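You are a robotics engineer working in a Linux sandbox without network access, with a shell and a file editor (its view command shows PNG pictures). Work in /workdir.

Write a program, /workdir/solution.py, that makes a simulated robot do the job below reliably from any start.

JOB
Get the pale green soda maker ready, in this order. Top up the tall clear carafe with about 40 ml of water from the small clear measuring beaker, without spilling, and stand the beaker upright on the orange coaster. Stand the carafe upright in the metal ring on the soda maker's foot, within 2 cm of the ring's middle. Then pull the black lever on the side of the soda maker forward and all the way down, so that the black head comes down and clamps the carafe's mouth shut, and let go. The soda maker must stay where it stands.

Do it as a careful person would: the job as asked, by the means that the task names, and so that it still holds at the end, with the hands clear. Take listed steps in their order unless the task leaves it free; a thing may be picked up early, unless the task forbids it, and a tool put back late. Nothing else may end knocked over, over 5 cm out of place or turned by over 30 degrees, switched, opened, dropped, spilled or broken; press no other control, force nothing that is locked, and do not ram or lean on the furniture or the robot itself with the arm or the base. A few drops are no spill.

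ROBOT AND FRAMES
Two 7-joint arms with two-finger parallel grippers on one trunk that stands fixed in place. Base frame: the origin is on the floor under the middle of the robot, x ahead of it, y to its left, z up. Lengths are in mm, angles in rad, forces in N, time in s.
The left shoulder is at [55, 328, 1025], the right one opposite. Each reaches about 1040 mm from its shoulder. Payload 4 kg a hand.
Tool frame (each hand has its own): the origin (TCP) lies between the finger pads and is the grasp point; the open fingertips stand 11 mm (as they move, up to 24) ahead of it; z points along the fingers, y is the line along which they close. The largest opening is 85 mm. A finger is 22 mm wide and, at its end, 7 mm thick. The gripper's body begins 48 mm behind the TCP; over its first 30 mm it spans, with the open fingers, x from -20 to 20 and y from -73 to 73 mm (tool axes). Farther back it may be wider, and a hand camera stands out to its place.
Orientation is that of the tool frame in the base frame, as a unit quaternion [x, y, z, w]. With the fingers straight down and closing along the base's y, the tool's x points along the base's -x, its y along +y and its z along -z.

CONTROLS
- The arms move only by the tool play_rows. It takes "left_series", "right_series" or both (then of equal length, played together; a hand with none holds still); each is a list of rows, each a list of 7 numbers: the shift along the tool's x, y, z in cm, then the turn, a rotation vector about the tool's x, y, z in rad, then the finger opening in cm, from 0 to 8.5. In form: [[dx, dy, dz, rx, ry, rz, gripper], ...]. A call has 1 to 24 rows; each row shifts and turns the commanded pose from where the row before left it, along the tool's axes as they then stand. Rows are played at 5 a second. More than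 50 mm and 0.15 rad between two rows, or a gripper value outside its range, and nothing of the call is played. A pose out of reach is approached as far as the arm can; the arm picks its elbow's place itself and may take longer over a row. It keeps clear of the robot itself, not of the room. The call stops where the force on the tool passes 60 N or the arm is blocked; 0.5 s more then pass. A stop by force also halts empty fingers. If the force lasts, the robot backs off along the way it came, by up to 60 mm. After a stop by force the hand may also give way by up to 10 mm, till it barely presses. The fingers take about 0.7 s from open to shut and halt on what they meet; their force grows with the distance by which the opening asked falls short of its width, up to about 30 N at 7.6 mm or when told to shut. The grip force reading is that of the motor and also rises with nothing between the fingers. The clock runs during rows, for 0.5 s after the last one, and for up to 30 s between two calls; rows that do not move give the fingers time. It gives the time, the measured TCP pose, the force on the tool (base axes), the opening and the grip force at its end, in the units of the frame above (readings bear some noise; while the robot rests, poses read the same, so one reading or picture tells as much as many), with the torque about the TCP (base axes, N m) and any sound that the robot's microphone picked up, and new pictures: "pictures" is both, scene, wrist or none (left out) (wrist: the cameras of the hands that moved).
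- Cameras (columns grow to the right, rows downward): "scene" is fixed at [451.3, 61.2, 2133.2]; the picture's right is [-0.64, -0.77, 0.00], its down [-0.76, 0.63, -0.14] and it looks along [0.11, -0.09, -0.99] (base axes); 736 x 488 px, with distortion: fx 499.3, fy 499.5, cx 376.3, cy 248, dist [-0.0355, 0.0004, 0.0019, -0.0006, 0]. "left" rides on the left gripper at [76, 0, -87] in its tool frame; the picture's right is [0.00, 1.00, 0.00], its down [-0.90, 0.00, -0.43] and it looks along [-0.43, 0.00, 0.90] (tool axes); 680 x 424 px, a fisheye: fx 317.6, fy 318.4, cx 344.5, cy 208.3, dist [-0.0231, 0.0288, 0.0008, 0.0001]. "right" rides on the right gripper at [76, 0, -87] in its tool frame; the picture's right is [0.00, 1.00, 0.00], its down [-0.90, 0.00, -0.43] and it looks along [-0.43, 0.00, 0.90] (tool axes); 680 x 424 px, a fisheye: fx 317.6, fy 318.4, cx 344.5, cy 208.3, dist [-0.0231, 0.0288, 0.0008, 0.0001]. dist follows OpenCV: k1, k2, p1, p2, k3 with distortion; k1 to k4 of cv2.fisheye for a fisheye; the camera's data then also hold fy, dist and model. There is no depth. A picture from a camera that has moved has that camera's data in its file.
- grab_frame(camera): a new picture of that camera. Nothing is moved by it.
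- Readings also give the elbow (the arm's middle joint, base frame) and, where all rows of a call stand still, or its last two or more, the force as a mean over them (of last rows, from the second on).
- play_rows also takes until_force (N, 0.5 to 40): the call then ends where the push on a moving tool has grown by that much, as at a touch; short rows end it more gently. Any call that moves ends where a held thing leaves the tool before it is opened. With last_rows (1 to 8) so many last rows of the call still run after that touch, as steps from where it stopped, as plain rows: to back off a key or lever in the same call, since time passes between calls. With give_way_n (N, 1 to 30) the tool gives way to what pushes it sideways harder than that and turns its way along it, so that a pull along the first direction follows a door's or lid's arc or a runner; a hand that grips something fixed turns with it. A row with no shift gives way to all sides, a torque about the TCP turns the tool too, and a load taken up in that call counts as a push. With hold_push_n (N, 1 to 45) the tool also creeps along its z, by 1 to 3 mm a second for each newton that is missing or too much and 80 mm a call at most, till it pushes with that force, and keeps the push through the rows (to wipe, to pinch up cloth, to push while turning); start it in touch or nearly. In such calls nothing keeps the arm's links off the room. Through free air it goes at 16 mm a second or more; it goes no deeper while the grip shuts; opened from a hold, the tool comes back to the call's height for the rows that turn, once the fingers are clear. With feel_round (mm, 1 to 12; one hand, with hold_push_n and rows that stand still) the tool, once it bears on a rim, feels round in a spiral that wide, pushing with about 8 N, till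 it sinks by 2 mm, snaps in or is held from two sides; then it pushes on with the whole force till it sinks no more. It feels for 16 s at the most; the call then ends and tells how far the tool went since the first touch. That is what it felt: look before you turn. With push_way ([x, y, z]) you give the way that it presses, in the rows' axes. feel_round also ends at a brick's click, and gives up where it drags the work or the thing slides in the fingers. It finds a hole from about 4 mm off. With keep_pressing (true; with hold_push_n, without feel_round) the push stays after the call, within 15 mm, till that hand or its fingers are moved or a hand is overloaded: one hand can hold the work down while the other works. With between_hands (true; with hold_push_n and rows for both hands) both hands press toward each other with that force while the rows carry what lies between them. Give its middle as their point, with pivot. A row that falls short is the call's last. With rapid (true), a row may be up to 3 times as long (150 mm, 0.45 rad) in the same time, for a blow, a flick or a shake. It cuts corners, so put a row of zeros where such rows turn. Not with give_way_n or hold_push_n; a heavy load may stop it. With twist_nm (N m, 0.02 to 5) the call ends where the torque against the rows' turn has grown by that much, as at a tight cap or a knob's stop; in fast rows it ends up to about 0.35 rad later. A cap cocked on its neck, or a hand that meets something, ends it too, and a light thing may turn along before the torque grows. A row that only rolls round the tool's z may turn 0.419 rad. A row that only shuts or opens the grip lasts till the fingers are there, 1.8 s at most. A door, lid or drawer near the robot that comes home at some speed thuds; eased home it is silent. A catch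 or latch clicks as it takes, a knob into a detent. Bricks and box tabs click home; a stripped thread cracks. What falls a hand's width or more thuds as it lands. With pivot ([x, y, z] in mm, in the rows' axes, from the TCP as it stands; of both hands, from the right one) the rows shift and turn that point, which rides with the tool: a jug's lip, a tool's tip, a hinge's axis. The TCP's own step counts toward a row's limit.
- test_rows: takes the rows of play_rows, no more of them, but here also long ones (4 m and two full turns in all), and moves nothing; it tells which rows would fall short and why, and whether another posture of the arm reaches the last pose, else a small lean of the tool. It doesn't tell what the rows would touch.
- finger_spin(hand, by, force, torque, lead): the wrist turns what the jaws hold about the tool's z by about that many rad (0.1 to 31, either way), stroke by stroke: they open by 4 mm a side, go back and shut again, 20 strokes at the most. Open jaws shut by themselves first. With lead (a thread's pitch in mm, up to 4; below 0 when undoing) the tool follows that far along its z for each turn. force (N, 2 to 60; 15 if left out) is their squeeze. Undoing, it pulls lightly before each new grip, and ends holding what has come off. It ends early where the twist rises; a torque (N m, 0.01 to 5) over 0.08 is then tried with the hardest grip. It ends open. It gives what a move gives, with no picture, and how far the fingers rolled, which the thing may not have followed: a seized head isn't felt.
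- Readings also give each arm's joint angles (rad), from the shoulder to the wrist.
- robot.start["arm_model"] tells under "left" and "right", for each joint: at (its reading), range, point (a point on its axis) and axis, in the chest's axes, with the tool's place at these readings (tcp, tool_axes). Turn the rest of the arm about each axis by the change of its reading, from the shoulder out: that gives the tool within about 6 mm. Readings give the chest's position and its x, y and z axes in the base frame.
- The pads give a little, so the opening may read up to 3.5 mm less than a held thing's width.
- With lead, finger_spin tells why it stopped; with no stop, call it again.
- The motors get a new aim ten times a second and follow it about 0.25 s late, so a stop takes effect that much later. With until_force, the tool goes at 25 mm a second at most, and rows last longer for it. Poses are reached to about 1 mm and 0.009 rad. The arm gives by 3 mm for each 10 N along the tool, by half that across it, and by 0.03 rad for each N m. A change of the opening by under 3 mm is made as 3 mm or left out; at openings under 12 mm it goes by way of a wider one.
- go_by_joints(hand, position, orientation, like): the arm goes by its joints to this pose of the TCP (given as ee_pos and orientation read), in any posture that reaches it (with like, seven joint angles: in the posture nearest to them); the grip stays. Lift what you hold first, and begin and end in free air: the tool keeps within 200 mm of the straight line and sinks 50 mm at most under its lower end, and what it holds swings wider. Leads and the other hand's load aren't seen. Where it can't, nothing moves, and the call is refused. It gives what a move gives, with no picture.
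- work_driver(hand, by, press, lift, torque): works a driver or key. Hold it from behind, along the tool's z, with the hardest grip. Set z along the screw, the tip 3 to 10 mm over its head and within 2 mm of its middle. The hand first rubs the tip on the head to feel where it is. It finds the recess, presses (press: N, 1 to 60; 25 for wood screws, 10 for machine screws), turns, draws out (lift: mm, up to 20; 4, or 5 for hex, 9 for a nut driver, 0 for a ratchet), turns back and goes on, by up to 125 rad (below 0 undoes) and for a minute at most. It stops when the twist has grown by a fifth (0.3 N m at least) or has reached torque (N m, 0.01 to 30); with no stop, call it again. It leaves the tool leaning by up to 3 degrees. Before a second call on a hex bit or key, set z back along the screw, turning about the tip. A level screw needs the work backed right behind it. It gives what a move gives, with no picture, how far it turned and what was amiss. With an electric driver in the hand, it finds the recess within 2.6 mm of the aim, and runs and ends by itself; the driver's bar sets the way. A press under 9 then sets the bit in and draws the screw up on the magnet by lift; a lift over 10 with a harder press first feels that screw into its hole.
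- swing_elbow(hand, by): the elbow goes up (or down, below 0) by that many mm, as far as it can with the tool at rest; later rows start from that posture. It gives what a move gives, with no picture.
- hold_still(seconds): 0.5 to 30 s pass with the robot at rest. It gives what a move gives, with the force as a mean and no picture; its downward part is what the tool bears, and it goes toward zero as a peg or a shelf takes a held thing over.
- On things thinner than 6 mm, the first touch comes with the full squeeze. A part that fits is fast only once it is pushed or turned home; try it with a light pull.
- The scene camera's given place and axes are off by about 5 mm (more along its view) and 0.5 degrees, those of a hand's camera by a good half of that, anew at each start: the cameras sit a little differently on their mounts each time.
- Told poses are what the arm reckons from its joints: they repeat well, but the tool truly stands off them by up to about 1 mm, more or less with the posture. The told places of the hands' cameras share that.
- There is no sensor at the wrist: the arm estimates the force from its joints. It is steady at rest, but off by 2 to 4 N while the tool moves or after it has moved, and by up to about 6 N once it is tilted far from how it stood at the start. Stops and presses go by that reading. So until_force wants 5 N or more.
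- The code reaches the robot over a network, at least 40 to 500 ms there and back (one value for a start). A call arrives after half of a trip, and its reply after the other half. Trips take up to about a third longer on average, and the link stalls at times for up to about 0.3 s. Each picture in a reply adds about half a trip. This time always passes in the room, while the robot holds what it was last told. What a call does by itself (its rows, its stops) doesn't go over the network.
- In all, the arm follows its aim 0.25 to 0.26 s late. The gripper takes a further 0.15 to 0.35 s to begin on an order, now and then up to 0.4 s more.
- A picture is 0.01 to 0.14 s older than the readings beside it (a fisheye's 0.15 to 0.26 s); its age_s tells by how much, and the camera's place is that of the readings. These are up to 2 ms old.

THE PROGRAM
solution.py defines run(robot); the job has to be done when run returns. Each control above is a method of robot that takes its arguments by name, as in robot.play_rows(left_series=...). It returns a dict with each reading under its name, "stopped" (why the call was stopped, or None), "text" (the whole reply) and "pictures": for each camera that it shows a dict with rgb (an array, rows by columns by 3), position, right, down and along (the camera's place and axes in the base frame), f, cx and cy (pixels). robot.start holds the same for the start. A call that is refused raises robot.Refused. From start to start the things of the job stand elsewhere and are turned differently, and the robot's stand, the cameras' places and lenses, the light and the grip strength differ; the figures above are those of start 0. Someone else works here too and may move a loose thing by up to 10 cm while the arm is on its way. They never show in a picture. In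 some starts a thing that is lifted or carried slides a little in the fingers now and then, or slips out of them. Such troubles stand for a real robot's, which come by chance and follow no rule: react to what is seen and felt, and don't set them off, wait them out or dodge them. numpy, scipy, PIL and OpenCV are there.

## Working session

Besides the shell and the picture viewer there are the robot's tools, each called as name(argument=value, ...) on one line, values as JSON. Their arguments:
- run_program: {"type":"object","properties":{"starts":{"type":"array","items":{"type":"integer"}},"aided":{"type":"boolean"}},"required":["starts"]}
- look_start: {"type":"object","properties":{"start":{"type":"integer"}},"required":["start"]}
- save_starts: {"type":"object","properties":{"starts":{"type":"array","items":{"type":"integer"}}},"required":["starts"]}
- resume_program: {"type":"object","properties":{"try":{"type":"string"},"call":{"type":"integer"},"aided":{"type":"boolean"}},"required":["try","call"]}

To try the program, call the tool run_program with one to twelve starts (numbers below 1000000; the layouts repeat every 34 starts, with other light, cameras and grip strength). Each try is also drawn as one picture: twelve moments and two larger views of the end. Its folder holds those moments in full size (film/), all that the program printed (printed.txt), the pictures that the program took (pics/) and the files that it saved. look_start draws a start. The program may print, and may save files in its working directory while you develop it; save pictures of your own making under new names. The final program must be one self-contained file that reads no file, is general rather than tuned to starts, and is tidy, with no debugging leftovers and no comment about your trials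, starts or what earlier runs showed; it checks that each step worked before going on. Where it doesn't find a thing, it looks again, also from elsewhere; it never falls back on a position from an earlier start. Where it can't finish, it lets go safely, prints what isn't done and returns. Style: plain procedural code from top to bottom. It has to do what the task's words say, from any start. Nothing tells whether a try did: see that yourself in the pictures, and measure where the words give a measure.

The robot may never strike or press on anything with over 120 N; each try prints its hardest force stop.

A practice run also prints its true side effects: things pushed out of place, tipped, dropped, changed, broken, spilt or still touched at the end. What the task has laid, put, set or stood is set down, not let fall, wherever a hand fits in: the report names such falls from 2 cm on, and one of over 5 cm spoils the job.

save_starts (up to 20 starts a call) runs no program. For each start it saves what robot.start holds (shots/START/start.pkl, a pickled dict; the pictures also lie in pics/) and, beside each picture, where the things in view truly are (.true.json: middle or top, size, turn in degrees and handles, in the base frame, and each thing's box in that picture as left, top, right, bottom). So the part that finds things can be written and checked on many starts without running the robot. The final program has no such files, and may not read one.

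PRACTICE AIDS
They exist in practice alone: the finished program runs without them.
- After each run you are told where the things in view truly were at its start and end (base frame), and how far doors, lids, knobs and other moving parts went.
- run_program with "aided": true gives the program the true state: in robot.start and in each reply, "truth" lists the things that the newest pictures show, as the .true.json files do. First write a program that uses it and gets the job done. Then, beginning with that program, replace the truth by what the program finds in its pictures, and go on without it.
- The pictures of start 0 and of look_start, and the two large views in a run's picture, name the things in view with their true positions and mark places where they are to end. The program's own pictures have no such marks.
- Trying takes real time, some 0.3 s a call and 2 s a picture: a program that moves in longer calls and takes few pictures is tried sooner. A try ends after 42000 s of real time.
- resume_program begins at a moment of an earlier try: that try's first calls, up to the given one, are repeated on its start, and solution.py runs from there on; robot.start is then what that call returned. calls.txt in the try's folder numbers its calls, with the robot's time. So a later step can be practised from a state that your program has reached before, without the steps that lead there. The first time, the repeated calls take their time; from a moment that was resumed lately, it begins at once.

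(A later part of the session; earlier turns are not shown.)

```bash
cd /workdir && cat src/p2_vision.py
```

```text
# ---------------------------------------------------------------- outlines

def edge(points, radius=0.0, near_side=False):
    """The pieces of a line as pairs of (x, y, z, radius, near_side).

    With a radius, the line is the middle of something round, whose edge shows to one side of it.
    With near_side, it runs round an upright wall and shows only where that faces the camera.
    """
    points = np.c_[points, np.broadcast_to(radius, len(points)), np.full(len(points), near_side)]
    along = np.r_[0, np.cumsum(np.linalg.norm(np.diff(points[:, :3], axis=0), axis=1))]
    marks = np.linspace(0, along[-1], int(along[-1] / 3) + 2)
    even = np.stack([np.interp(marks, along, part) for part in points.T], -1)
    return np.stack([even[:-1], even[1:]], 1)


def tube(points, radius):
    return np.r_[edge(points, radius), edge(points, -np.array(radius))]


def arc(radius, z, start=0, end=360, x=0, y=0):
    return circle(radius, z, 200, start * DEG, end * DEG) + [x, y, 0]


def sides(profile, x=0.0):
    """The outline of an upright round thing, from pairs of height and radius."""
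    return tube([[x, 0, z] for z, _ in profile], [radius for _, radius in profile])


LEVER = tube([[0, 0, 30], [0, 0, 88]], 6.3)
HEAD = np.r_[sides([(264, 30.8), (279, 30.8)]), edge(arc(31, 263.2), 0, True), edge(arc(31, 278.4), 0, True),
             edge(arc(30, 281.5)), edge(arc(12, 298), 0, True)]
# What looks the same from all round, and what shows how a thing is turned.
ROUND = {
    'beaker': np.r_[edge(arc(24, 70, 40, 320)), edge(arc(26, 70, 40, 320)), sides([(4, 26), (70, 26)]),
                    edge(arc(26, 1), 0, True)],
    'carafe': np.r_[edge(arc(25.2, 194)), edge(arc(28.1, 194)), edge(arc(39.2, 5), 0, True),
                    sides([(6, 39.2), (122, 39.2), (145, 34), (165, 27.5), (192, 27.8)])],
    'coaster': edge(arc(44.8, 3.4), -3.4),
    'maker': np.r_[tube(arc(47, 20.3), 4.6), sides([(264, 30.8), (279, 30.8)])],
}
MOUTH = ROUND['carafe'][ROUND['carafe'][:, 0, 2] > 160]
TURNED = {
    'beaker': np.r_[tube([[-27, 0, 60], [-48, 0, 60], [-56, 0, 56], [-59, 0, 48], [-59, 0, 28], [-52, 0, 19],
                          [-27, 0, 17]], 5.5),
                    tube([[19.2, -16, 70], [30, -4, 70], [31.6, 0, 70], [30, 4, 70], [19.2, 16, 70]], 0.9)],
    'maker': np.r_[sides([(30, 43.5), (250, 43.5)], 107), LEVER + [*LEVER_PIVOT, 0, 0],
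                   edge(np.r_[[[100, 51.5, 9]], arc(30, 9, 90, 180, -28, 21.5),
                              arc(30, 9, 180, 270, -28, -21.5), [[100, -51.5, 9]]], -11.6)],
}
FINGERS = np.concatenate([edge(np.array(line) * [1, side, 1]) for side in (1, -1) for line in (
    [[10.5, 44.4, -26], [10.5, 44.4, 10.5]], [[10.5, 49.6, -26], [10.5, 49.6, 10.5]],
    [[10.5, 44.4, -26], [10.5, 49.6, -26]], [[10.5, 43, 10.5], [10.5, 49.6, 10.5]],
    [[10.5, 42.5, 10.5], [-10.7, 42.5, 10.5]], [[-10.7, 42.5, 10.5], [-10.7, 42.5, -26]])])


def outline(name):
    return np.r_[ROUND[name], TURNED[name]] if name in TURNED else ROUND[name]


# ---------------------------------------------------------------- pictures

def project(view, points):
    """The pixels at which points appear."""
    x, y, z = np.moveaxis((points - view.pose[:3, 3]) @ view.pose[:3, :3], -1, 0)
    k = view.lens['dist']
    if view.lens['model'] == 'fisheye':
        off_axis = np.hypot(x, y) + 1e-9
        angle = np.minimum(np.arctan2(off_axis, z), 1.6)
        scale = angle * np.polyval([k[3], k[2], k[1], k[0], 1], angle ** 2) / off_axis
        u, v = x * scale, y * scale
    else:
        x, y = x / z, y / z
        square = x * x + y * y
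        scale = np.polyval([k[4], k[1], k[0], 1], square) + 2 * (k[2] * y + k[3] * x)
        u, v = x * scale + k[3] * square, y * scale + k[2] * square
    return np.stack([view.lens['cx'] + view.lens['f'] * u, view.lens['cy'] + view.lens['fy'] * v], -1)


def sample(image, pixels):
    """The values of an image at these pixels, and zero outside it."""
    flat = pixels.reshape(-1, 2).astype(np.float32)
    table = np.resize(flat, (len(flat) // 1024 + 1, 1024, 2))
    values = cv2.remap(image, table, None, cv2.INTER_LINEAR)
    return values.reshape(-1, *image.shape[2:])[:len(flat)].reshape(pixels.shape[:-1] + image.shape[2:])


def nudge(change):
    """The pose for a small shift and turn."""
    return frame(change[:3], turn(change[3:6]))


def covered(view, bodies):
    """The part of a picture that these convex bodies, each given as points, cover."""
    mask = np.zeros(view.grey.shape, np.uint8)
    for points in bodies:
        ahead = points[(points - view.pose[:3, 3]) @ view.pose[:3, 2] > 5]
        if len(ahead):
            cv2.fillConvexPoly(mask, cv2.convexHull(np.int32(project(view, ahead))), 1)
    return mask > 0


def robot_parts(hand, seen_by):
    """The parts of a hand and its arm that a camera may see."""
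    half = S.now[hand + '_finger_gap'] / 2
    finger = [box_points(-12, 12, half - 1, half + 10, -34, 26 - half ** 2 / 140),
              box_points(-20, 20, half - 8, half + 31, -60, -13 - half ** 2 / 140),
              box_points(-22, 22, 0, 72, -90, -56)]
    if hand == seen_by:
        return [carry(tool(hand), part * [1, side, 1]) for part in finger for side in (1, -1)]
    ball = np.r_[circle(65, 0, 8), circle(42, 50, 6), circle(42, -50, 6)]
    return [carry(tool(hand), hand_points(2 * half))] + [ball + point for point in arm_points(hand, joints(hand))]


def solid_parts(name, pose):
    return [carry(pose, np.r_[circle(radius + 3, bottom), circle(radius + 3, top)] + [x, y, 0])
            for x, y, radius, bottom, top in SOLIDS[name]]


def look(*cameras):
    """New views from these cameras, with the robot at rest."""
    wait(0.5)
    return [view_of(camera, S.robot.grab_frame(camera=camera)['pictures'][camera]) for camera in cameras]


def view_of(camera, picture):
    """A picture with its camera's pose, the part not hidden by the robot or its load, and how the edges in it run."""
    told = frame(picture['position'], np.transpose([picture['right'], picture['down'], picture['along']]))
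    view = SimpleNamespace(camera=camera, lens=picture, told=told, pose=told @ nudge(S.mount[camera]),
                           rgb=np.float32(picture['rgb']), grey=np.float32(picture['rgb']).mean(2))
    view.left, view.tool = tool('left'), tool('right' if camera == 'right' else 'left')
    rows, columns = np.indices(view.grey.shape)
    in_lens = np.hypot(columns - picture['cx'], rows - picture['cy']) < picture['f'] * 1.07
    load = solid_parts(S.held, held_pose()) if S.held else []
    view.clear = in_lens & ~covered(view, robot_parts('left', camera) + robot_parts('right', camera) + load)
    down, across = np.gradient(cv2.GaussianBlur(view.grey, None, 0.8))
    strength = cv2.GaussianBlur(across ** 2 + down ** 2, None, 2.5) + 2.0 ** 2
    view.edges = np.dstack([across ** 2 - down ** 2, 2 * across * down]) / strength[..., None]
    return view


def trace(view, pieces, pose):
    """The pixel in the middle of each piece of an outline, the way across it there, and its length in pixels.

    The pose may be a stack of poses.
    """
    points = pieces[..., :3] @ np.swapaxes(pose[..., None, :3, :3], -1, -2) + pose[..., None, None, :3, 3]
    along, radius = points[..., 1:, :] - points[..., :1, :], pieces[..., 3:4]
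    size = np.linalg.norm(along, axis=-1, keepdims=True)
    along, flare = along / size, np.diff(radius, axis=-2) / size
    rise = ((view.pose[:3, 3] - points) * along).sum(-1, keepdims=True)
    to_eye = view.pose[:3, 3] - points - rise * along
    away = np.linalg.norm(to_eye, axis=-1, keepdims=True)
    toward = np.clip((radius + flare * rise) / away, -1, 1)
    aside = np.cross(to_eye, along)
    ends = project(view, points + radius / away * (toward * to_eye + np.sqrt(1 - toward ** 2) * aside))
    shown = pieces[:, 0, 4] * (aside[..., 0, :] * pose[..., None, :3, 2]).sum(-1) >= 0
    run = ends[..., 1, :] - ends[..., 0, :]
    length = np.linalg.norm(run, axis=-1) + 1e-9
    return ends.mean(-2), run[..., ::-1] * [-1, 1] / length[..., None], length * shown


def edge_along(edges, pixels, across):
    """How strongly an edge runs through each pixel at right angles to across."""
    field, x, y = sample(edges, pixels), across[..., 0], across[..., 1]
    return field[..., 0] * (x * x - y * y) + field[..., 1] * 2 * x * y


def in_sight(view, pieces, pixels):
    return sample(np.float32(view.clear | (pieces is FINGERS)), pixels)


def match(views, pieces, poses, blur=1.0):
    """For each pose, the mean edge strength along the outline, and the share of the outline that is in sight."""
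    total, seen, whole = 0, 0, 0
    for view in views:
        pixels, across, length = trace(view, pieces, poses)
        weight = length * in_sight(view, pieces, pixels)
        total += (weight * edge_along(cv2.GaussianBlur(view.edges, None, blur), pixels, across)).sum(-1)
        seen, whole = seen + weight.sum(-1), whole + length.sum(-1)
    return total / (seen + 0.15 * whole), seen / whole


def settle(scene, spreads, reaches=(3, 2, 1.5, 1, 1)):
    """The changes, expected within these spreads, that lay outlines best on the edges in the pictures.

    scene(changes) lists a view, the pieces of an outline and their pose for everything that is to match.
    """
    spreads = np.array(spreads, float)
    found, offsets = np.zeros(len(spreads)), np.linspace(-3, 3, 25)
    for reach in reaches:
        parts = scene(found * spreads)
        traces = [trace(*part) for part in parts]
        across = np.concatenate([part[1] for part in traces])
        pixels = np.concatenate([part[0] for part in traces])
        slopes = np.transpose([((np.concatenate([trace(*part)[0] for part in scene((found + step) * spreads)]) - pixels)
                                * across).sum(1) * 100 for step in np.eye(len(found)) / 100])
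        ladder = reach * offsets[:, None]
        edges = np.concatenate([edge_along(view.edges, middle[:, None] + ladder * way[:, None], way[:, None])
                                for (view, _, _), (middle, way, _) in zip(parts, traces)]).clip(0) ** 2
        lengths = np.concatenate([length * in_sight(view, pieces, middle)
                                  for (view, pieces, _), (middle, _, length) in zip(parts, traces)])
        change = np.zeros(len(found))
        for _ in range(10):
            near = edges * np.exp(-0.5 * (offsets - slopes @ change[:, None] / reach) ** 2)
            share = lengths / 40 / (near.sum(1) + 2) / reach ** 2
            change = np.linalg.solve((slopes.T * share * near.sum(1)) @ slopes + np.eye(len(found)),
                                     slopes.T @ (share * (near @ offsets) * reach) - found)
        found += change
    return found * spreads


# ---------------------------------------------------------------- finding things

def shifted(pose, change):
    """A standing pose, moved along the counter and turned."""
    return frame([*change[:2], 0]) @ pose @ frame(rotation=turn(change[2] * UP))


def orange_share(views, pose):
    red, green, blue = np.concatenate([sample(view.rgb, project(view, carry(pose, circle(35, 6)))) for view in views]).T
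    return np.mean((red > 1.5 * green) & (green > 1.3 * blue))


def settled(views, pieces, pose):
    return shifted(pose, settle(lambda change: [(view, pieces, shifted(pose, change)) for view in views], [3, 3, 0.05]))


def fit(name, views, pose):
    """The standing pose near this one that fits the pictures best, and how well it does."""
    if name in TURNED:
        turns = pose @ np.array([standing(0, 0, yaw, 0) for yaw in np.arange(0, 360, 2) * DEG])
        pose = turns[match(views, TURNED[name], turns, 2)[0].argmax()]
    pose = settled(views, outline(name), pose)
    return pose, match(views, outline(name), pose)[0] * (name != 'coaster' or orange_share(views, pose) > 0.1)


def search(name, views, middle, reach):
    """The best fit of a thing within reach of a place."""
    offsets = np.arange(-reach, reach + 1, 5.0)
    poses = np.tile(frame(middle), (len(offsets), len(offsets), 1, 1))
    poses[..., 0, 3] += offsets[:, None]
    poses[..., 1, 3] += offsets
    poses[..., 2, 3] = ground(name, poses[..., 3])
    scores = np.concatenate([match(views, ROUND[name][::5], rows, 2)[0] for rows in np.array_split(poses, reach // 20)])
    scores *= poses[..., 0, 3] > S.front
    peaks = (scores == ndimage.maximum_filter(scores, 5))
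    likely = poses[peaks][np.argsort(-scores[peaks])[:8]]
    fits = [fit(name, views, pose) for pose in likely]
    S.dbg = fits
    return max(fits, key=lambda found: found[1])


def unmasked(views):
    """The views with nothing left out, for looking at what is held."""
    return [SimpleNamespace(**{**vars(view), 'clear': np.ones_like(view.clear)}) for view in views]


def fit_held(views):
    """How the held thing sits between the fingers, and how well that fits."""
    views, hand, pieces, shifts = unmasked(views), views[0].left, outline(S.held), np.arange(-18, 19, 1.5)
    sunk = LIFT / 2 * (S.held == 'carafe')
    grid = np.moveaxis(np.meshgrid(shifts - sunk, shifts, np.arange(-16, 17, 4) * DEG), 0, -1)
    slips = np.array([nudge([x, 0, z, 0, swing, 0]) for x, z, swing in grid.reshape(-1, 3)])
    scores = [match(views, pieces[::2], hand @ part @ S.in_hand, 1.5)[0] for part in np.split(slips, 5)]
    scores = np.reshape(scores, grid.shape[:3]) - np.linalg.norm(grid / [300, 300, 2.5], axis=-1)
    peaks = np.flatnonzero(scores == ndimage.maximum_filter(scores, 3))
    fits = []
    for slip in [np.eye(4), *slips[peaks[np.argsort(-scores.flat[peaks])[:5]]]]:
        slip = nudge(settle(lambda change: [(view, pieces, hand @ nudge(change) @ slip @ S.in_hand) for view in views],
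                            [1.5, 0.7, 1.5, 0.01, 0.015 * len(views), 0.015], (2, 1.5, 1, 1))) @ slip
        doubt = np.linalg.norm(np.r_[slip[:3, 3] / 300, slip[0, 2] / 2.5])
        fits.append((slip @ S.in_hand, match(views, pieces, hand @ slip @ S.in_hand)[0] - doubt))
    return max(fits, key=lambda found: found[1])


def find_mount(views):
    """Finds from the open fingers roughly how a hand's camera sits on its mount."""
    shifts = np.array([frame(shift) for shift in np.indices((19, 19, 19)).reshape(3, -1).T - 9.0])
    scores = sum(np.concatenate([match([view], FINGERS, view.told @ np.linalg.inv(view.told @ part) @ view.tool, 1.5)[0]
                                 for part in np.split(shifts, 19)]) for view in views)
    S.mount[views[0].camera] = np.r_[shifts[scores.argmax(), :3, 3], 0, 0, 0]
    for view in views:
        view.pose = view.told @ shifts[scores.argmax()]


def calibrate(views):
    """Finds how the hands' cameras sit on their mounts, together with the places of the things found so far."""
    def scene(change):
        for view in views:
            view.pose = view.told @ nudge(S.mount[view.camera] + change[:12].reshape(2, 6)[int(view.camera == 'right')])
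        return [(view, FINGERS, view.tool) for view in views] + [
            (view, outline(name), shifted(pose, change[12 + 3 * k:]))
            for view in views for k, (name, pose) in enumerate(S.at.items())]

    change = settle(scene, [2, 2, 2, 0.006, 0.006, 0.006] * 2 + [5, 5, 0.05] * len(S.at), (4, 3, 2, 1.5, 1, 1, 1))
    scene(change)
    S.at = {name: shifted(pose, change[12 + 3 * k:]) for k, (name, pose) in enumerate(S.at.items())}
    S.mount.update(left=S.mount['left'] + change[:6], right=S.mount['right'] + change[6:12])


# ---------------------------------------------------------------- the other things on the counter

def bare_counter(view, points):
    """What a view shows of these points on the counter.

    Returns where it shows bare counter, where it shows anything but the robot and the things of the job,
    and where it shows the beaker or the carafe with nothing before it, how far away that is.
    """
    pixels = project(view, points)
    clear = sample(np.float32(view.clear), pixels) > 0.99
    behind = {name: sample(np.float32(covered(view, solid_parts(name, pose))), pixels) > 0.01
              for name, pose in S.at.items()}
    seen = clear & ~np.any(list(behind.values()), 0)
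    colour = sample(cv2.GaussianBlur(view.rgb, None, 1), pixels)
    between = seen & np.any([np.linalg.norm(points - pose[:3, 3], axis=-1) < 130 for pose in S.at.values()], 0)
    ratio = (colour + 12) / (np.median(colour[between], 0) + 12)
    glass = np.max([behind[name] * np.float32(apart(S.at[name], view.pose)) for name in ('beaker', 'carafe')], 0)
    return (seen & (ratio.mean(-1) < 1.9) & (ratio.max(-1) < 1.3 * ratio.min(-1)), seen,
            glass * (clear & (ratio.mean(-1) < 3)))


def map_counter(views):
    """Maps how far each point is from the other things: what lies before bare counter or glass in a picture is air.

    Dark appliances pass for counter, so what stands at the back is taken to be a tall block that reaches to the wall.
    What ends the counter at a side is taken to stand out before it, and cupboards to hang over its back.
    """
    cells, (x, y, z) = np.moveaxis(MAP_GRID, 0, -1), MAP_GRID
    plan = np.dstack([*(MAP_CORNER[:2, None, None] + np.indices(np.multiply(MAP_SIZE[:2], 4)) * MAP_CELL / 4)])
    bare, seen, glass = map(np.array, zip(*[bare_counter(view, np.insert(plan, 2, COUNTER, -1)) for view in views]))
    counter = ndimage.binary_opening((bare.sum(0) >= 2) & (bare.sum(0) > 0.35 * seen.sum(0)), iterations=2)
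    parts = ndimage.label(counter)[0]
    counter = parts == np.bincount(parts[counter]).argmax()
    air = np.zeros(MAP_SIZE, bool)
    for view, depth, taken in zip(views, np.where(bare & counter, 2000, glass), seen & ~bare):
        depth *= ndimage.distance_transform_edt(~taken) * MAP_CELL / 4 > (18 if view.camera == 'scene' else 8)
        eye, depth = view.pose[:3, 3], ndimage.minimum_filter(depth, 2)
        for level in range(MAP_SIZE[2]):
            out = cells[:, :, level, :2] - eye[:2]
            behind = eye[:2] + out * (eye[2] - COUNTER) / max(eye[2] - z[0, 0, level], 1)
            free_for = sample(depth, (behind - MAP_CORNER[:2])[..., ::-1] * 4 / MAP_CELL)
            air[..., level] |= free_for > np.linalg.norm(out, axis=-1)

    S.front = front = np.percentile(plan[counter.argmax(0)[counter.sum(0) > 40], 0, 0], 25)
    air |= x < front + 15
    for name, pose in S.at.items():
        around = np.linalg.norm(cells[:, :, 0] - pose[:3, 3], axis=-1) < 200
        air[around, :30] |= gap_to(name, pose, cells[around, :30].reshape(-1, 3)).reshape(-1, 30) < 12
    full = np.zeros(MAP_SIZE, bool)
    full[..., 0] = ndimage.binary_opening(~air[..., 0], np.ones((4, 4)), border_value=1)
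    for level in range(1, MAP_SIZE[2]):
        full[..., level] = ~air[..., level] & ndimage.maximum_filter(full[..., level - 1], 3 if level < 10 else 1)
    appliances = (full & (x > front + 260) & (x < front + 420))[..., :12].any((0, 2), keepdims=True)
    full |= ndimage.maximum_filter(appliances, 3) & (x > front + 220) | (x > front + 280) & (z > COUNTER + 500)
    walls = (full & (x < front + 60) & (z > COUNTER + 450)).any((0, 2), keepdims=True)
    full |= ndimage.maximum_filter(walls, 3) & (x > front - 140)
    set_map(full)
    S.counter_places = cells[::2, ::2, 0][((x > front + 60) & (x < front + 260))[::2, ::2, 0]] - 5 * UP
    S.dbg = bare, seen, counter, full


# ---------------------------------------------------------------- the water and the lever

def water_level(views):
    """The height of the water in the held beaker, from views of its side; zero where no line stands out."""
    heights, scores = np.arange(10, 62, 0.1), 0
    for view in unmasked(views):
        pose = view.left @ S.in_hand
        line = edge(arc(24.3, 0), 0, True)
        line[..., 2] = -(line[..., :2] @ pose[2, :2]) / pose[2, 2]
        scores += match([view], line, pose @ np.array([frame(height * UP) for height in heights]))[0] / len(views)
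    S.dbg = heights, scores
    level = heights[scores.argmax()]
    return level * (scores.max() > max(scores[abs(heights - level) > 5].max(), 0) + 0.2)


def lever_angle(views):
    """How far the lever is down, as it and the head that it drives show."""
    angles = np.arange(0, 88) * DEG
    levers = S.at['maker'] @ np.array([frame(LEVER_PIVOT, turn([0, -angle, 0])) for angle in angles])
    heads = np.array([raised(S.at['maker'], -HEAD_TRAVEL * np.sin(1.06 * angle)) for angle in angles])
    return angles[(match(views, LEVER, levers)[0] + match(views, HEAD, heads)[0]).argmax()]


# ---------------------------------------------------------------- looking round

LOOKOUTS = [('left', (380, 130, 1330), (660, 70, 950)), ('left', (520, 190, 1340), (640, 130, 910)),
            ('left', (470, 450, 1330), (640, 130, 930)), ('left', (355, 330, 1335), (640, 80, 950)),
            ('right', (400, -70, 1300), (660, 30, 980)), ('right', (520, -90, 1340), (640, -20, 910)),
            ('right', (355, -270, 1335), (640, 20, 950))]
PARKED = looking(*LOOKOUTS[-1][1:])
LEAST_SCORE = {'maker': 0.4, 'coaster': 0.5, 'carafe': 0.42, 'beaker': 0.33}


def survey(attempt):
    """Finds the things of the job from the lookouts, which differ a little at each attempt.

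    The first time that all are found, it also calibrates the cameras and maps the counter.
    """
    views = []
    for hand, eye, target in LOOKOUTS:
        if hand == 'right' or not S.held:
            try:
                way = route(hand, looking(eye + min(attempt, 1) * 35 * heading(2.4 * attempt), target))
            except Trouble:
                continue
            for q in way:
                hop(hand, q)
            views += look(hand)
    if not views:
        raise Trouble('no lookout can be reached')
    first = not len(S.counter_places)
    for hand in {view.camera for view in views if first}:
        find_mount([view for view in views if view.camera == hand])
    for name in LEAST_SCORE:
        if name != S.held:
            pose, score = search(name, views, [660, 40, COUNTER], 350)
            if name in S.at:
                pose, score = max((pose, score), fit(name, views, S.at[name]), key=lambda found: found[1])
            log('survey', name, pose, score, [found[1] for found in S.dbg])
            if score < LEAST_SCORE[name]:
                raise Trouble(f'the {name} was not found')
            S.at[name] = pose
            if first and name in ('coaster', 'beaker'):
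                calibrate(views)
    if first:
        map_counter(views + [S.first_view] + look('scene'))


def apart(a, b):
    return np.linalg.norm(a[:2, 3] - b[:2, 3])


def check_things(wanted):
    """Places the wanted thing exactly, and checks that no other has been moved; returns the hands' views.

    The others may be hidden, so each of them gives rise to one more survey at the most.
    """
    views = look('left', 'right')
    for name, before in S.at.items():
        if name == wanted or name != S.held and name in S.watched:
            pose, score = fit(name, views, before)
            log('check', name + '*' * (name == wanted), pose, score, [])
            if score < LEAST_SCORE[name] + 0.1:
                other, other_score = search(name, views, before[:3, 3], 125)
                log('search', name + '*' * (name == wanted), other, other_score, [found[1] for found in S.dbg])
                if other_score > score + 0.15:
                    pose, score = other, other_score
            if score > LEAST_SCORE[name] + 0.15 * (name != wanted) and apart(pose, before) > 10:
                S.at[name] = pose
                S.watched.discard(name)
                raise Trouble(f'the {name} has been moved')
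            if name == wanted:
                if score < LEAST_SCORE[name] or name in TURNED and np.linalg.norm(turn_between(pose, before)) > 0.3:
                    raise Trouble(f'the {name} is not seen as it stood')
                S.at[name] = pose
    return views


def check_grip(views):
    """Finds how the held thing now sits between the fingers, and whether the carafe is still held well."""
    in_hand, score = fit_held(views)
    log('held', S.held, in_hand, score, [])
    if score > 0.25:
        S.in_hand = in_hand
    _, _, slope, height = np.linalg.inv(S.in_hand)[2]
    if S.held == 'carafe' and (height > NECK + 14 or abs(np.arcsin(-slope) - NECK_PITCH) > 6 * DEG):
        raise Trouble('the carafe slid in the fingers')
```

```bash
cd /workdir; cat gv.py; ls runs/043_start67/pics | wc -l; ls runs/043_start67/film
```

```text
"""Montage of the gauge pictures of a final-build run. gv.py RUN"""
from vt import *
import json
ims=[]
for d in sorted(glob.glob('runs/%03d_start*'%int(sys.argv[1])),key=lambda d:int(d.split('start')[1])):
    G=[]
    for f in sorted(glob.glob(d+'/pics/*_right.json'),key=lambda f:int(f.split('/')[-1].split('_')[0])):
        j=json.load(open(f))
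        if np.linalg.norm(np.subtract(j['position'],[340,70,1225]))<6: G.append((f,j))
    for k in range(1,len(G),3):
        f,j=G[k]; v=SimpleNamespace(lens=j,pose=frame(j['position'],np.transpose([j['right'],j['down'],j['along']])),rgb=np.float32(cv2.imread(f[:-4]+'png')[...,::-1]),n='%s.%d'%(d.split('start')[1],k//3))
        ims.append(draw(v,[],[470,210,1205],(58,72),2))
mont(ims,8,'v/a.png')
154
00_0s.png
01_30s.png
02_58s.png
03_97s.png
04_130s.png
05_164s.png
06_205s.png
07_259s.png
08_326s.png
09_410s.png
10_513s.png
11_606s.png
```

```bash
cd /workdir && export OMP_NUM_THREADS=1 OPENBLAS_NUM_THREADS=1 && python gv.py 43 && cp v/a.png v/g43.png && python gv.py 41 && cp v/a.png v/g41.png; for s in 52 57 62 67; do echo == $s; grep -E 'LEVEL|POUR|TROUBLE' runs/043_start$s/log.txt | cut -c1-150; done; sed -n 1,200p runs/043_start67/calls.txt | cut -c1-150 | sed -n 60,130p
```

```text
== 52
   ## TROUBLE the beaker slipped out of the fingers
   ## LEVEL 40.3(0.38) 43.2(0.21) 49.0(0.01)
   ## POUR 18.7 69.0
   ## LEVEL 20.0(0.78) 61.6(0.12) 58.3(0.04)
== 57
   ## LEVEL 37.9(0.62) 35.5(0.06) 11.3(-0.06)
   ## POUR 16.3 71.7
   ## LEVEL 15.9(0.44) 18.9(-0.01) 10.3(-0.06)
== 62
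   ## LEVEL 38.2(0.61) 10.0(0.00) 43.4(-0.21)
   ## POUR 16.6 71.4
   ## LEVEL 16.5(0.70) 61.9(0.07) 10.0(-0.01)
   ## TROUBLE the carafe slid in the fingers
== 67
   ## LEVEL 38.8(0.63) 61.9(0.03) 42.6(0.00)
   ## POUR 17.2 70.7
   ## LEVEL 18.0(0.51) 20.8(0.12) 61.9(-0.04)
   ## TROUBLE there is no room for the hand
60 160.4 s go_by_joints
61 163.7 s go_by_joints
62 167.4 s go_by_joints
63 168.7 s hold_still
64 169.0 s grab_frame
65 169.4 s grab_frame
66 172.0 s go_by_joints
67 173.2 s hold_still
68 173.5 s grab_frame
69 173.9 s grab_frame
70 177.2 s play_rows
71 182.0 s play_rows
72 183.9 s play_rows
73 185.6 s play_rows
74 187.9 s go_by_joints
75 191.3 s go_by_joints
76 194.9 s go_by_joints
77 199.3 s go_by_joints
78 200.7 s hold_still
79 201.0 s grab_frame
80 201.4 s grab_frame
81 203.8 s play_rows
82 205.0 s hold_still
83 205.3 s grab_frame
84 206.8 s play_rows
85 208.1 s hold_still
86 208.4 s grab_frame
87 213.0 s go_by_joints
88 217.3 s go_by_joints
89 221.6 s go_by_joints
90 232.6 s go_by_joints
91 233.9 s hold_still
92 234.1 s grab_frame
93 234.6 s grab_frame
94 237.4 s play_rows
95 238.8 s play_rows
96 241.3 s play_rows
97 242.8 s play_rows
98 245.2 s play_rows
99 246.5 s hold_still
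100 246.8 s grab_frame
101 247.2 s grab_frame
102 248.9 s play_rows
103 252.0 s go_by_joints
104 254.7 s go_by_joints
105 258.8 s go_by_joints
106 260.0 s play_rows
107 261.3 s hold_still
108 261.6 s grab_frame
109 262.0 s grab_frame
110 263.5 s play_rows
111 267.3 s play_rows
112 269.1 s play_rows
113 270.6 s play_rows
114 271.9 s hold_still
115 272.2 s grab_frame
116 274.8 s play_rows
117 283.9 s go_by_joints
118 286.2 s go_by_joints
119 287.5 s hold_still
120 287.8 s grab_frame
121 288.2 s grab_frame
122 291.5 s play_rows
123 294.6 s go_by_joints
124 297.8 s go_by_joints
125 301.0 s go_by_joints
126 307.2 s go_by_joints
127 313.4 s go_by_joints
128 314.7 s hold_still
129 315.0 s grab_frame
130 319.8 s go_by_joints
```

View /workdir/runs/043_start67/film.png

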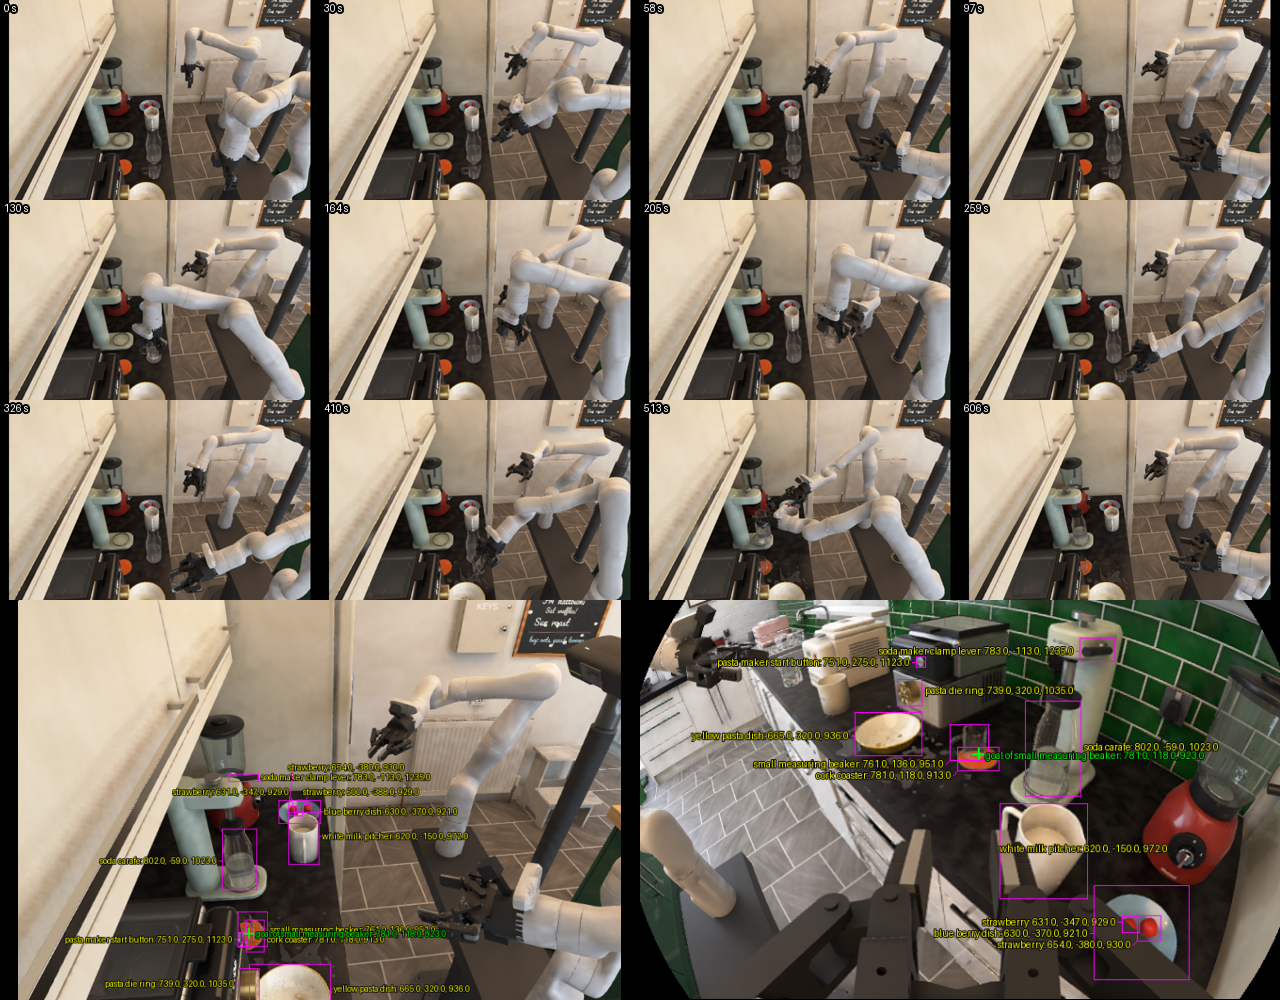

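View /workdir/v/g41.png

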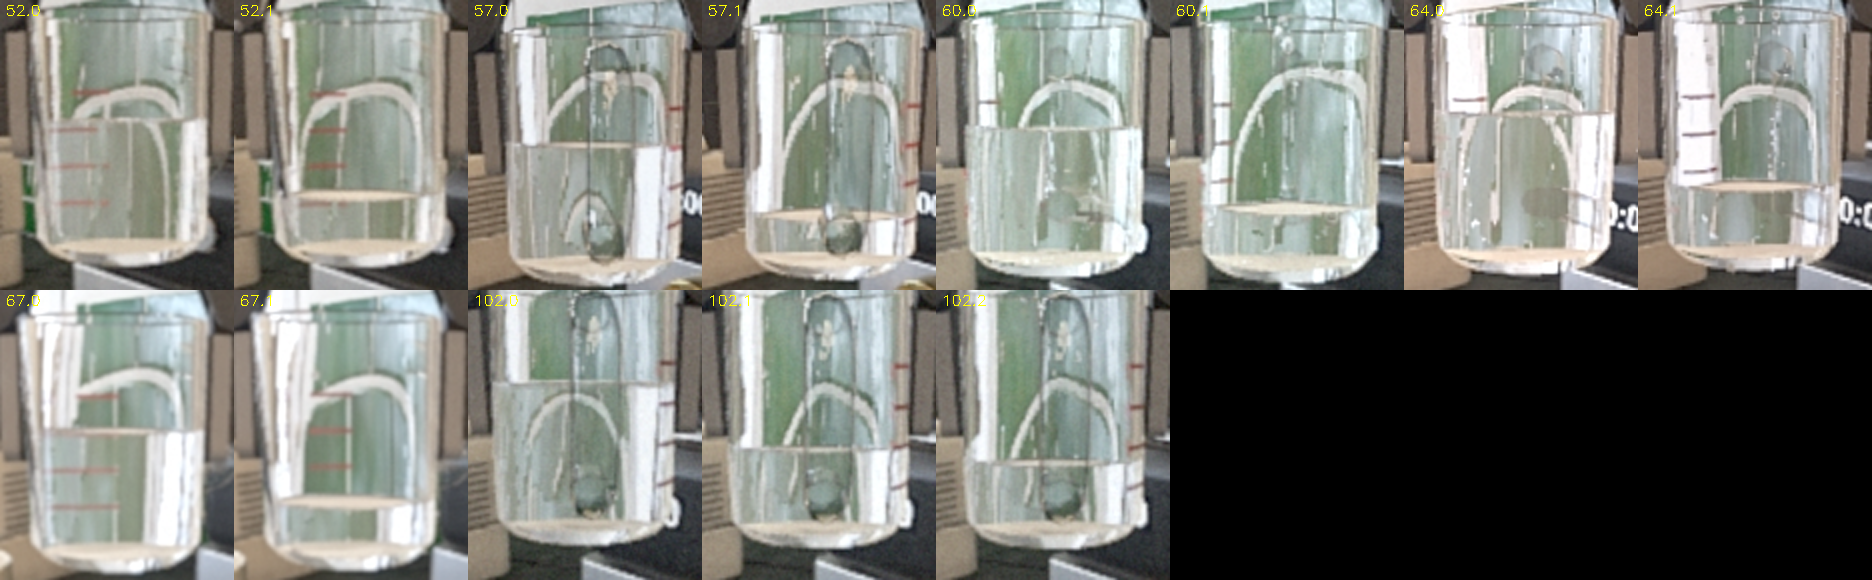

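```bash
cd /workdir && cat t_true_hand.py; cat src/rec.py; ls runs/043_start67/pics | grep png | sort -n | tr '\n' ' '
```

```text
"""True in-hand poses from the aided truth, at every grip check."""
from vt import *
def true_in_hand(t, left, guess):
    def miss(c):
        p = left @ nudge(c) @ guess
        return np.r_[carry(p, [-19.5, 0, 35]) - t['centre'], carry(p, [-57.5, 0, 38]) - t['handles'][0], (lean_of(p) / DEG - t['tilt']) * 1.0, c[1] / 1.0, c[3] / 0.005, c[5] / 0.1, c[4] / 2]
    r = optimize.least_squares(miss, np.zeros(6)); return nudge(r.x) @ guess, np.abs(r.fun[:7]).max()
def checks(run, start):
    C = rv.calls(run, start); S.now = {}; out = []
    for k, c in enumerate(C):
        S.now.update(c['reply'])
        if c['held'] == 'beaker' and 'left' in c['pics']:
            T = [t for t in c['reply'].get('truth') or [] if 'beaker' in t['name']]
            after = next((d['in_hand'] for d in C[k + 1:k + 3] if not d['pics']), None)
            if T and after is not None: out.append(dict(n=c['n'], stack=c['stack'], t=T[0], left=tool('left'), before=c['in_hand'], after=after, time=S.now['time'], gap=S.now['left_finger_gap']))
    return out
def rel(a, b):
    d = a @ np.linalg.inv(b); return d[0, 3], d[2, 3], turn_between(np.eye(4), d)[1] / DEG
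if __name__ == '__main__':
    for a in sys.argv[1:]:
        K = checks(*map(int, a.split('_'))); g = K[0]['before']; print(a)
        for k in K[:26]:
            true, e = true_in_hand(k['t'], k['left'], k['after'])
            print(' %d t%.0f %s gap %.1f res %.1f true x%.1f z%.1f r%.1f' % (k['n'], k['time'], k['stack'][1][:6], k['gap'], e, *rel(true, g)), ' est-true x%.1f z%.1f r%.1f' % rel(k['after'], true))


# ---------------------------------------------------------------- recorder (dev only)
import pickle, time, traceback, sys
LOGFILE = open('log.txt', 'w', buffering=1)
TRUTH, CURVES, MAX_CALLS = {}, [], 450
TRUE_NAMES = {'beaker': 'small measuring beaker', 'carafe': 'soda carafe', 'coaster': 'cork coaster', 'maker': 'soda maker stand'}
def true_pose(name):
    t = TRUTH.get(TRUE_NAMES[name])
    if t is None: return None
    if name == 'maker': return standing(*t['top'][:2], (t['yaw'] + 90) * DEG)
    yaw = t['yaw'] * DEG * (name == 'beaker'); c = np.array(t['centre']) + 19.5 * heading(yaw) * (name == 'beaker')
    return standing(c[0], c[1], yaw, t['foot_top_z'][0])
def log(*a):
    if a[0] in ('survey', 'check', 'search', 'held'):
        kind, name, pose, score, others = a; true = true_pose(name.strip('*')); extra = ''
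        if kind == 'held':
            slip = pose @ np.linalg.inv(S.in_hand); extra = 'slip %s %s' % (np.round(slip[:3, 3], 1).tolist(), np.round(turn_between(np.eye(4), slip) / DEG, 1).tolist())
            pose = tool('left') @ pose
            if lean_of(pose) > 6 * DEG: true = None
        err = '' if true is None else 'err %s yaw %.0f' % (np.round(pose[:3, 3] - true[:3, 3], 1).tolist(), ((azimuth_of(pose[:3, 0]) - azimuth_of(true[:3, 0])) / DEG + 180) % 360 - 180 if name[0] in 'bm' else 0)
        a = ('   ##', kind, name, np.round(pose[:3, 3]).astype(int).tolist(), 'score %.2f' % score, err, extra, ' '.join('%.2f' % s for s in sorted(others)[::-1][:4]))
    elif a[0] == 'LEVEL':
        h, s = a[2]; CURVES.append((h, s)); peaks = np.flatnonzero(s == ndimage.maximum_filter(s, 15)); peaks = peaks[np.argsort(-s[peaks])[:3]]
        a = ('   ## LEVEL', ' '.join('%.1f(%.2f)' % (h[k], s[k]) for k in peaks))
    elif a[0] in ('POUR', 'TOUCH', 'LEVER', 'TROUBLE', 'MISS'):
        a = ('   ##', *['%.1f' % x if isinstance(x, float) else x for x in a])
    print(*a, file=LOGFILE)

class Recorder:
    def __init__(self, robot):
        self.robot, self.start, self.Refused, self.count, self.calls = robot, robot.start, robot.Refused, 0, []
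        self.keep('start', {}, robot.start)
    def keep(self, method, args, reply):
        stack = [f.name for f in traceback.extract_stack()[:-2] if f.name not in ('<module>', '<lambda>', 'run', 'job')]
        stack = [n for n in stack if n in globals()]
        TRUTH.update({t['name']: t for t in reply.get('truth') or []})
        pics = {c: {k: v for k, v in p.items() if k != 'rgb'} for c, p in (reply.get('pictures') or {}).items()}
        self.calls.append(dict(n=self.count, method=method, args=args, stack=stack, pics=pics, held=getattr(S, 'held', None),
                               in_hand=getattr(S, 'in_hand', None), at=dict(getattr(S, 'at', {})), reply={k: v for k, v in reply.items() if k != 'pictures'}))
        hand = args.get('hand') or ('left' if 'left_series' in args else 'right' if 'right_series' in args else None)
        line = '%d t%.1f %s %s' % (self.count, reply.get('time', -1), '>'.join(stack), args.get('camera', ''))
        if hand:
            line += ' %s %s q%s F%s gap %s' % (hand[0], reply[hand + '_ee_pos'], np.round(reply[hand + '_joint angles'], 1).tolist(), reply[hand + '_ft_force'], reply[hand + '_finger_gap'])
        if method != 'hold_still': log(line)
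        if reply.get('stopped'): log('   STOP', reply['stopped'][:110])
        if method != 'start':
            for text in reply['text'].split('\n'):
                if text and not text.startswith(('time:', 'left_', 'right_', 'chest ', 'truth', 'taken', 'left joints', 'right joints', 'stopped in')): log('   >>', text[:200])
        self.count += 1
    def __getattr__(self, method):
        def call(**args):
            reply = getattr(self.robot, method)(**args)
            self.keep(method, args, reply)
            if self.count > MAX_CALLS: raise RuntimeError('dev bail-out')
            return reply
        return call

job = run
def run(robot):
    recorder = Recorder(robot)
    try:
        job(recorder)
    except Exception:
        log(traceback.format_exc()); print(traceback.format_exc()[-600:])
    finally:
        pickle.dump(recorder.calls, open('calls.pkl', 'wb'))
000_left.png 000_right.png 000_scene.png 008_left.png 013_left.png 018_left.png 022_left.png 026_right.png 030_right.png 038_right.png 041_scene.png 050_left.png 051_right.png 058_left.png 069_left.png 070_right.png 073_right.png 077_right.png 083_left.png 084_right.png 088_left.png 089_right.png 101_left.png 102_right.png 105_right.png 109_right.png 117_left.png 118_right.png 126_left.png 127_right.png 135_left.png 136_right.png 142_left.png 148_left.png 149_right.png 160_right.png 163_right.png 168_right.png 179_left.png 180_right.png 188_left.png 189_right.png 197_left.png 198_right.png 204_left.png 213_left.png 214_right.png 217_left.png 218_right.png 226_left.png 227_right.png 235_left.png 236_right.png 243_left.png 246_left.png 249_left.png 252_left.png 258_left.png 259_right.png 262_left.png 263_right.png 266_left.png 267_right.png 270_left.png 271_right.png 275_left.png 276_right.png 279_left.png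 280_right.png 282_left.png 283_right.png 290_left.png 291_right.png 295_left.png 302_left.png 303_right.png 315_left.png 
```

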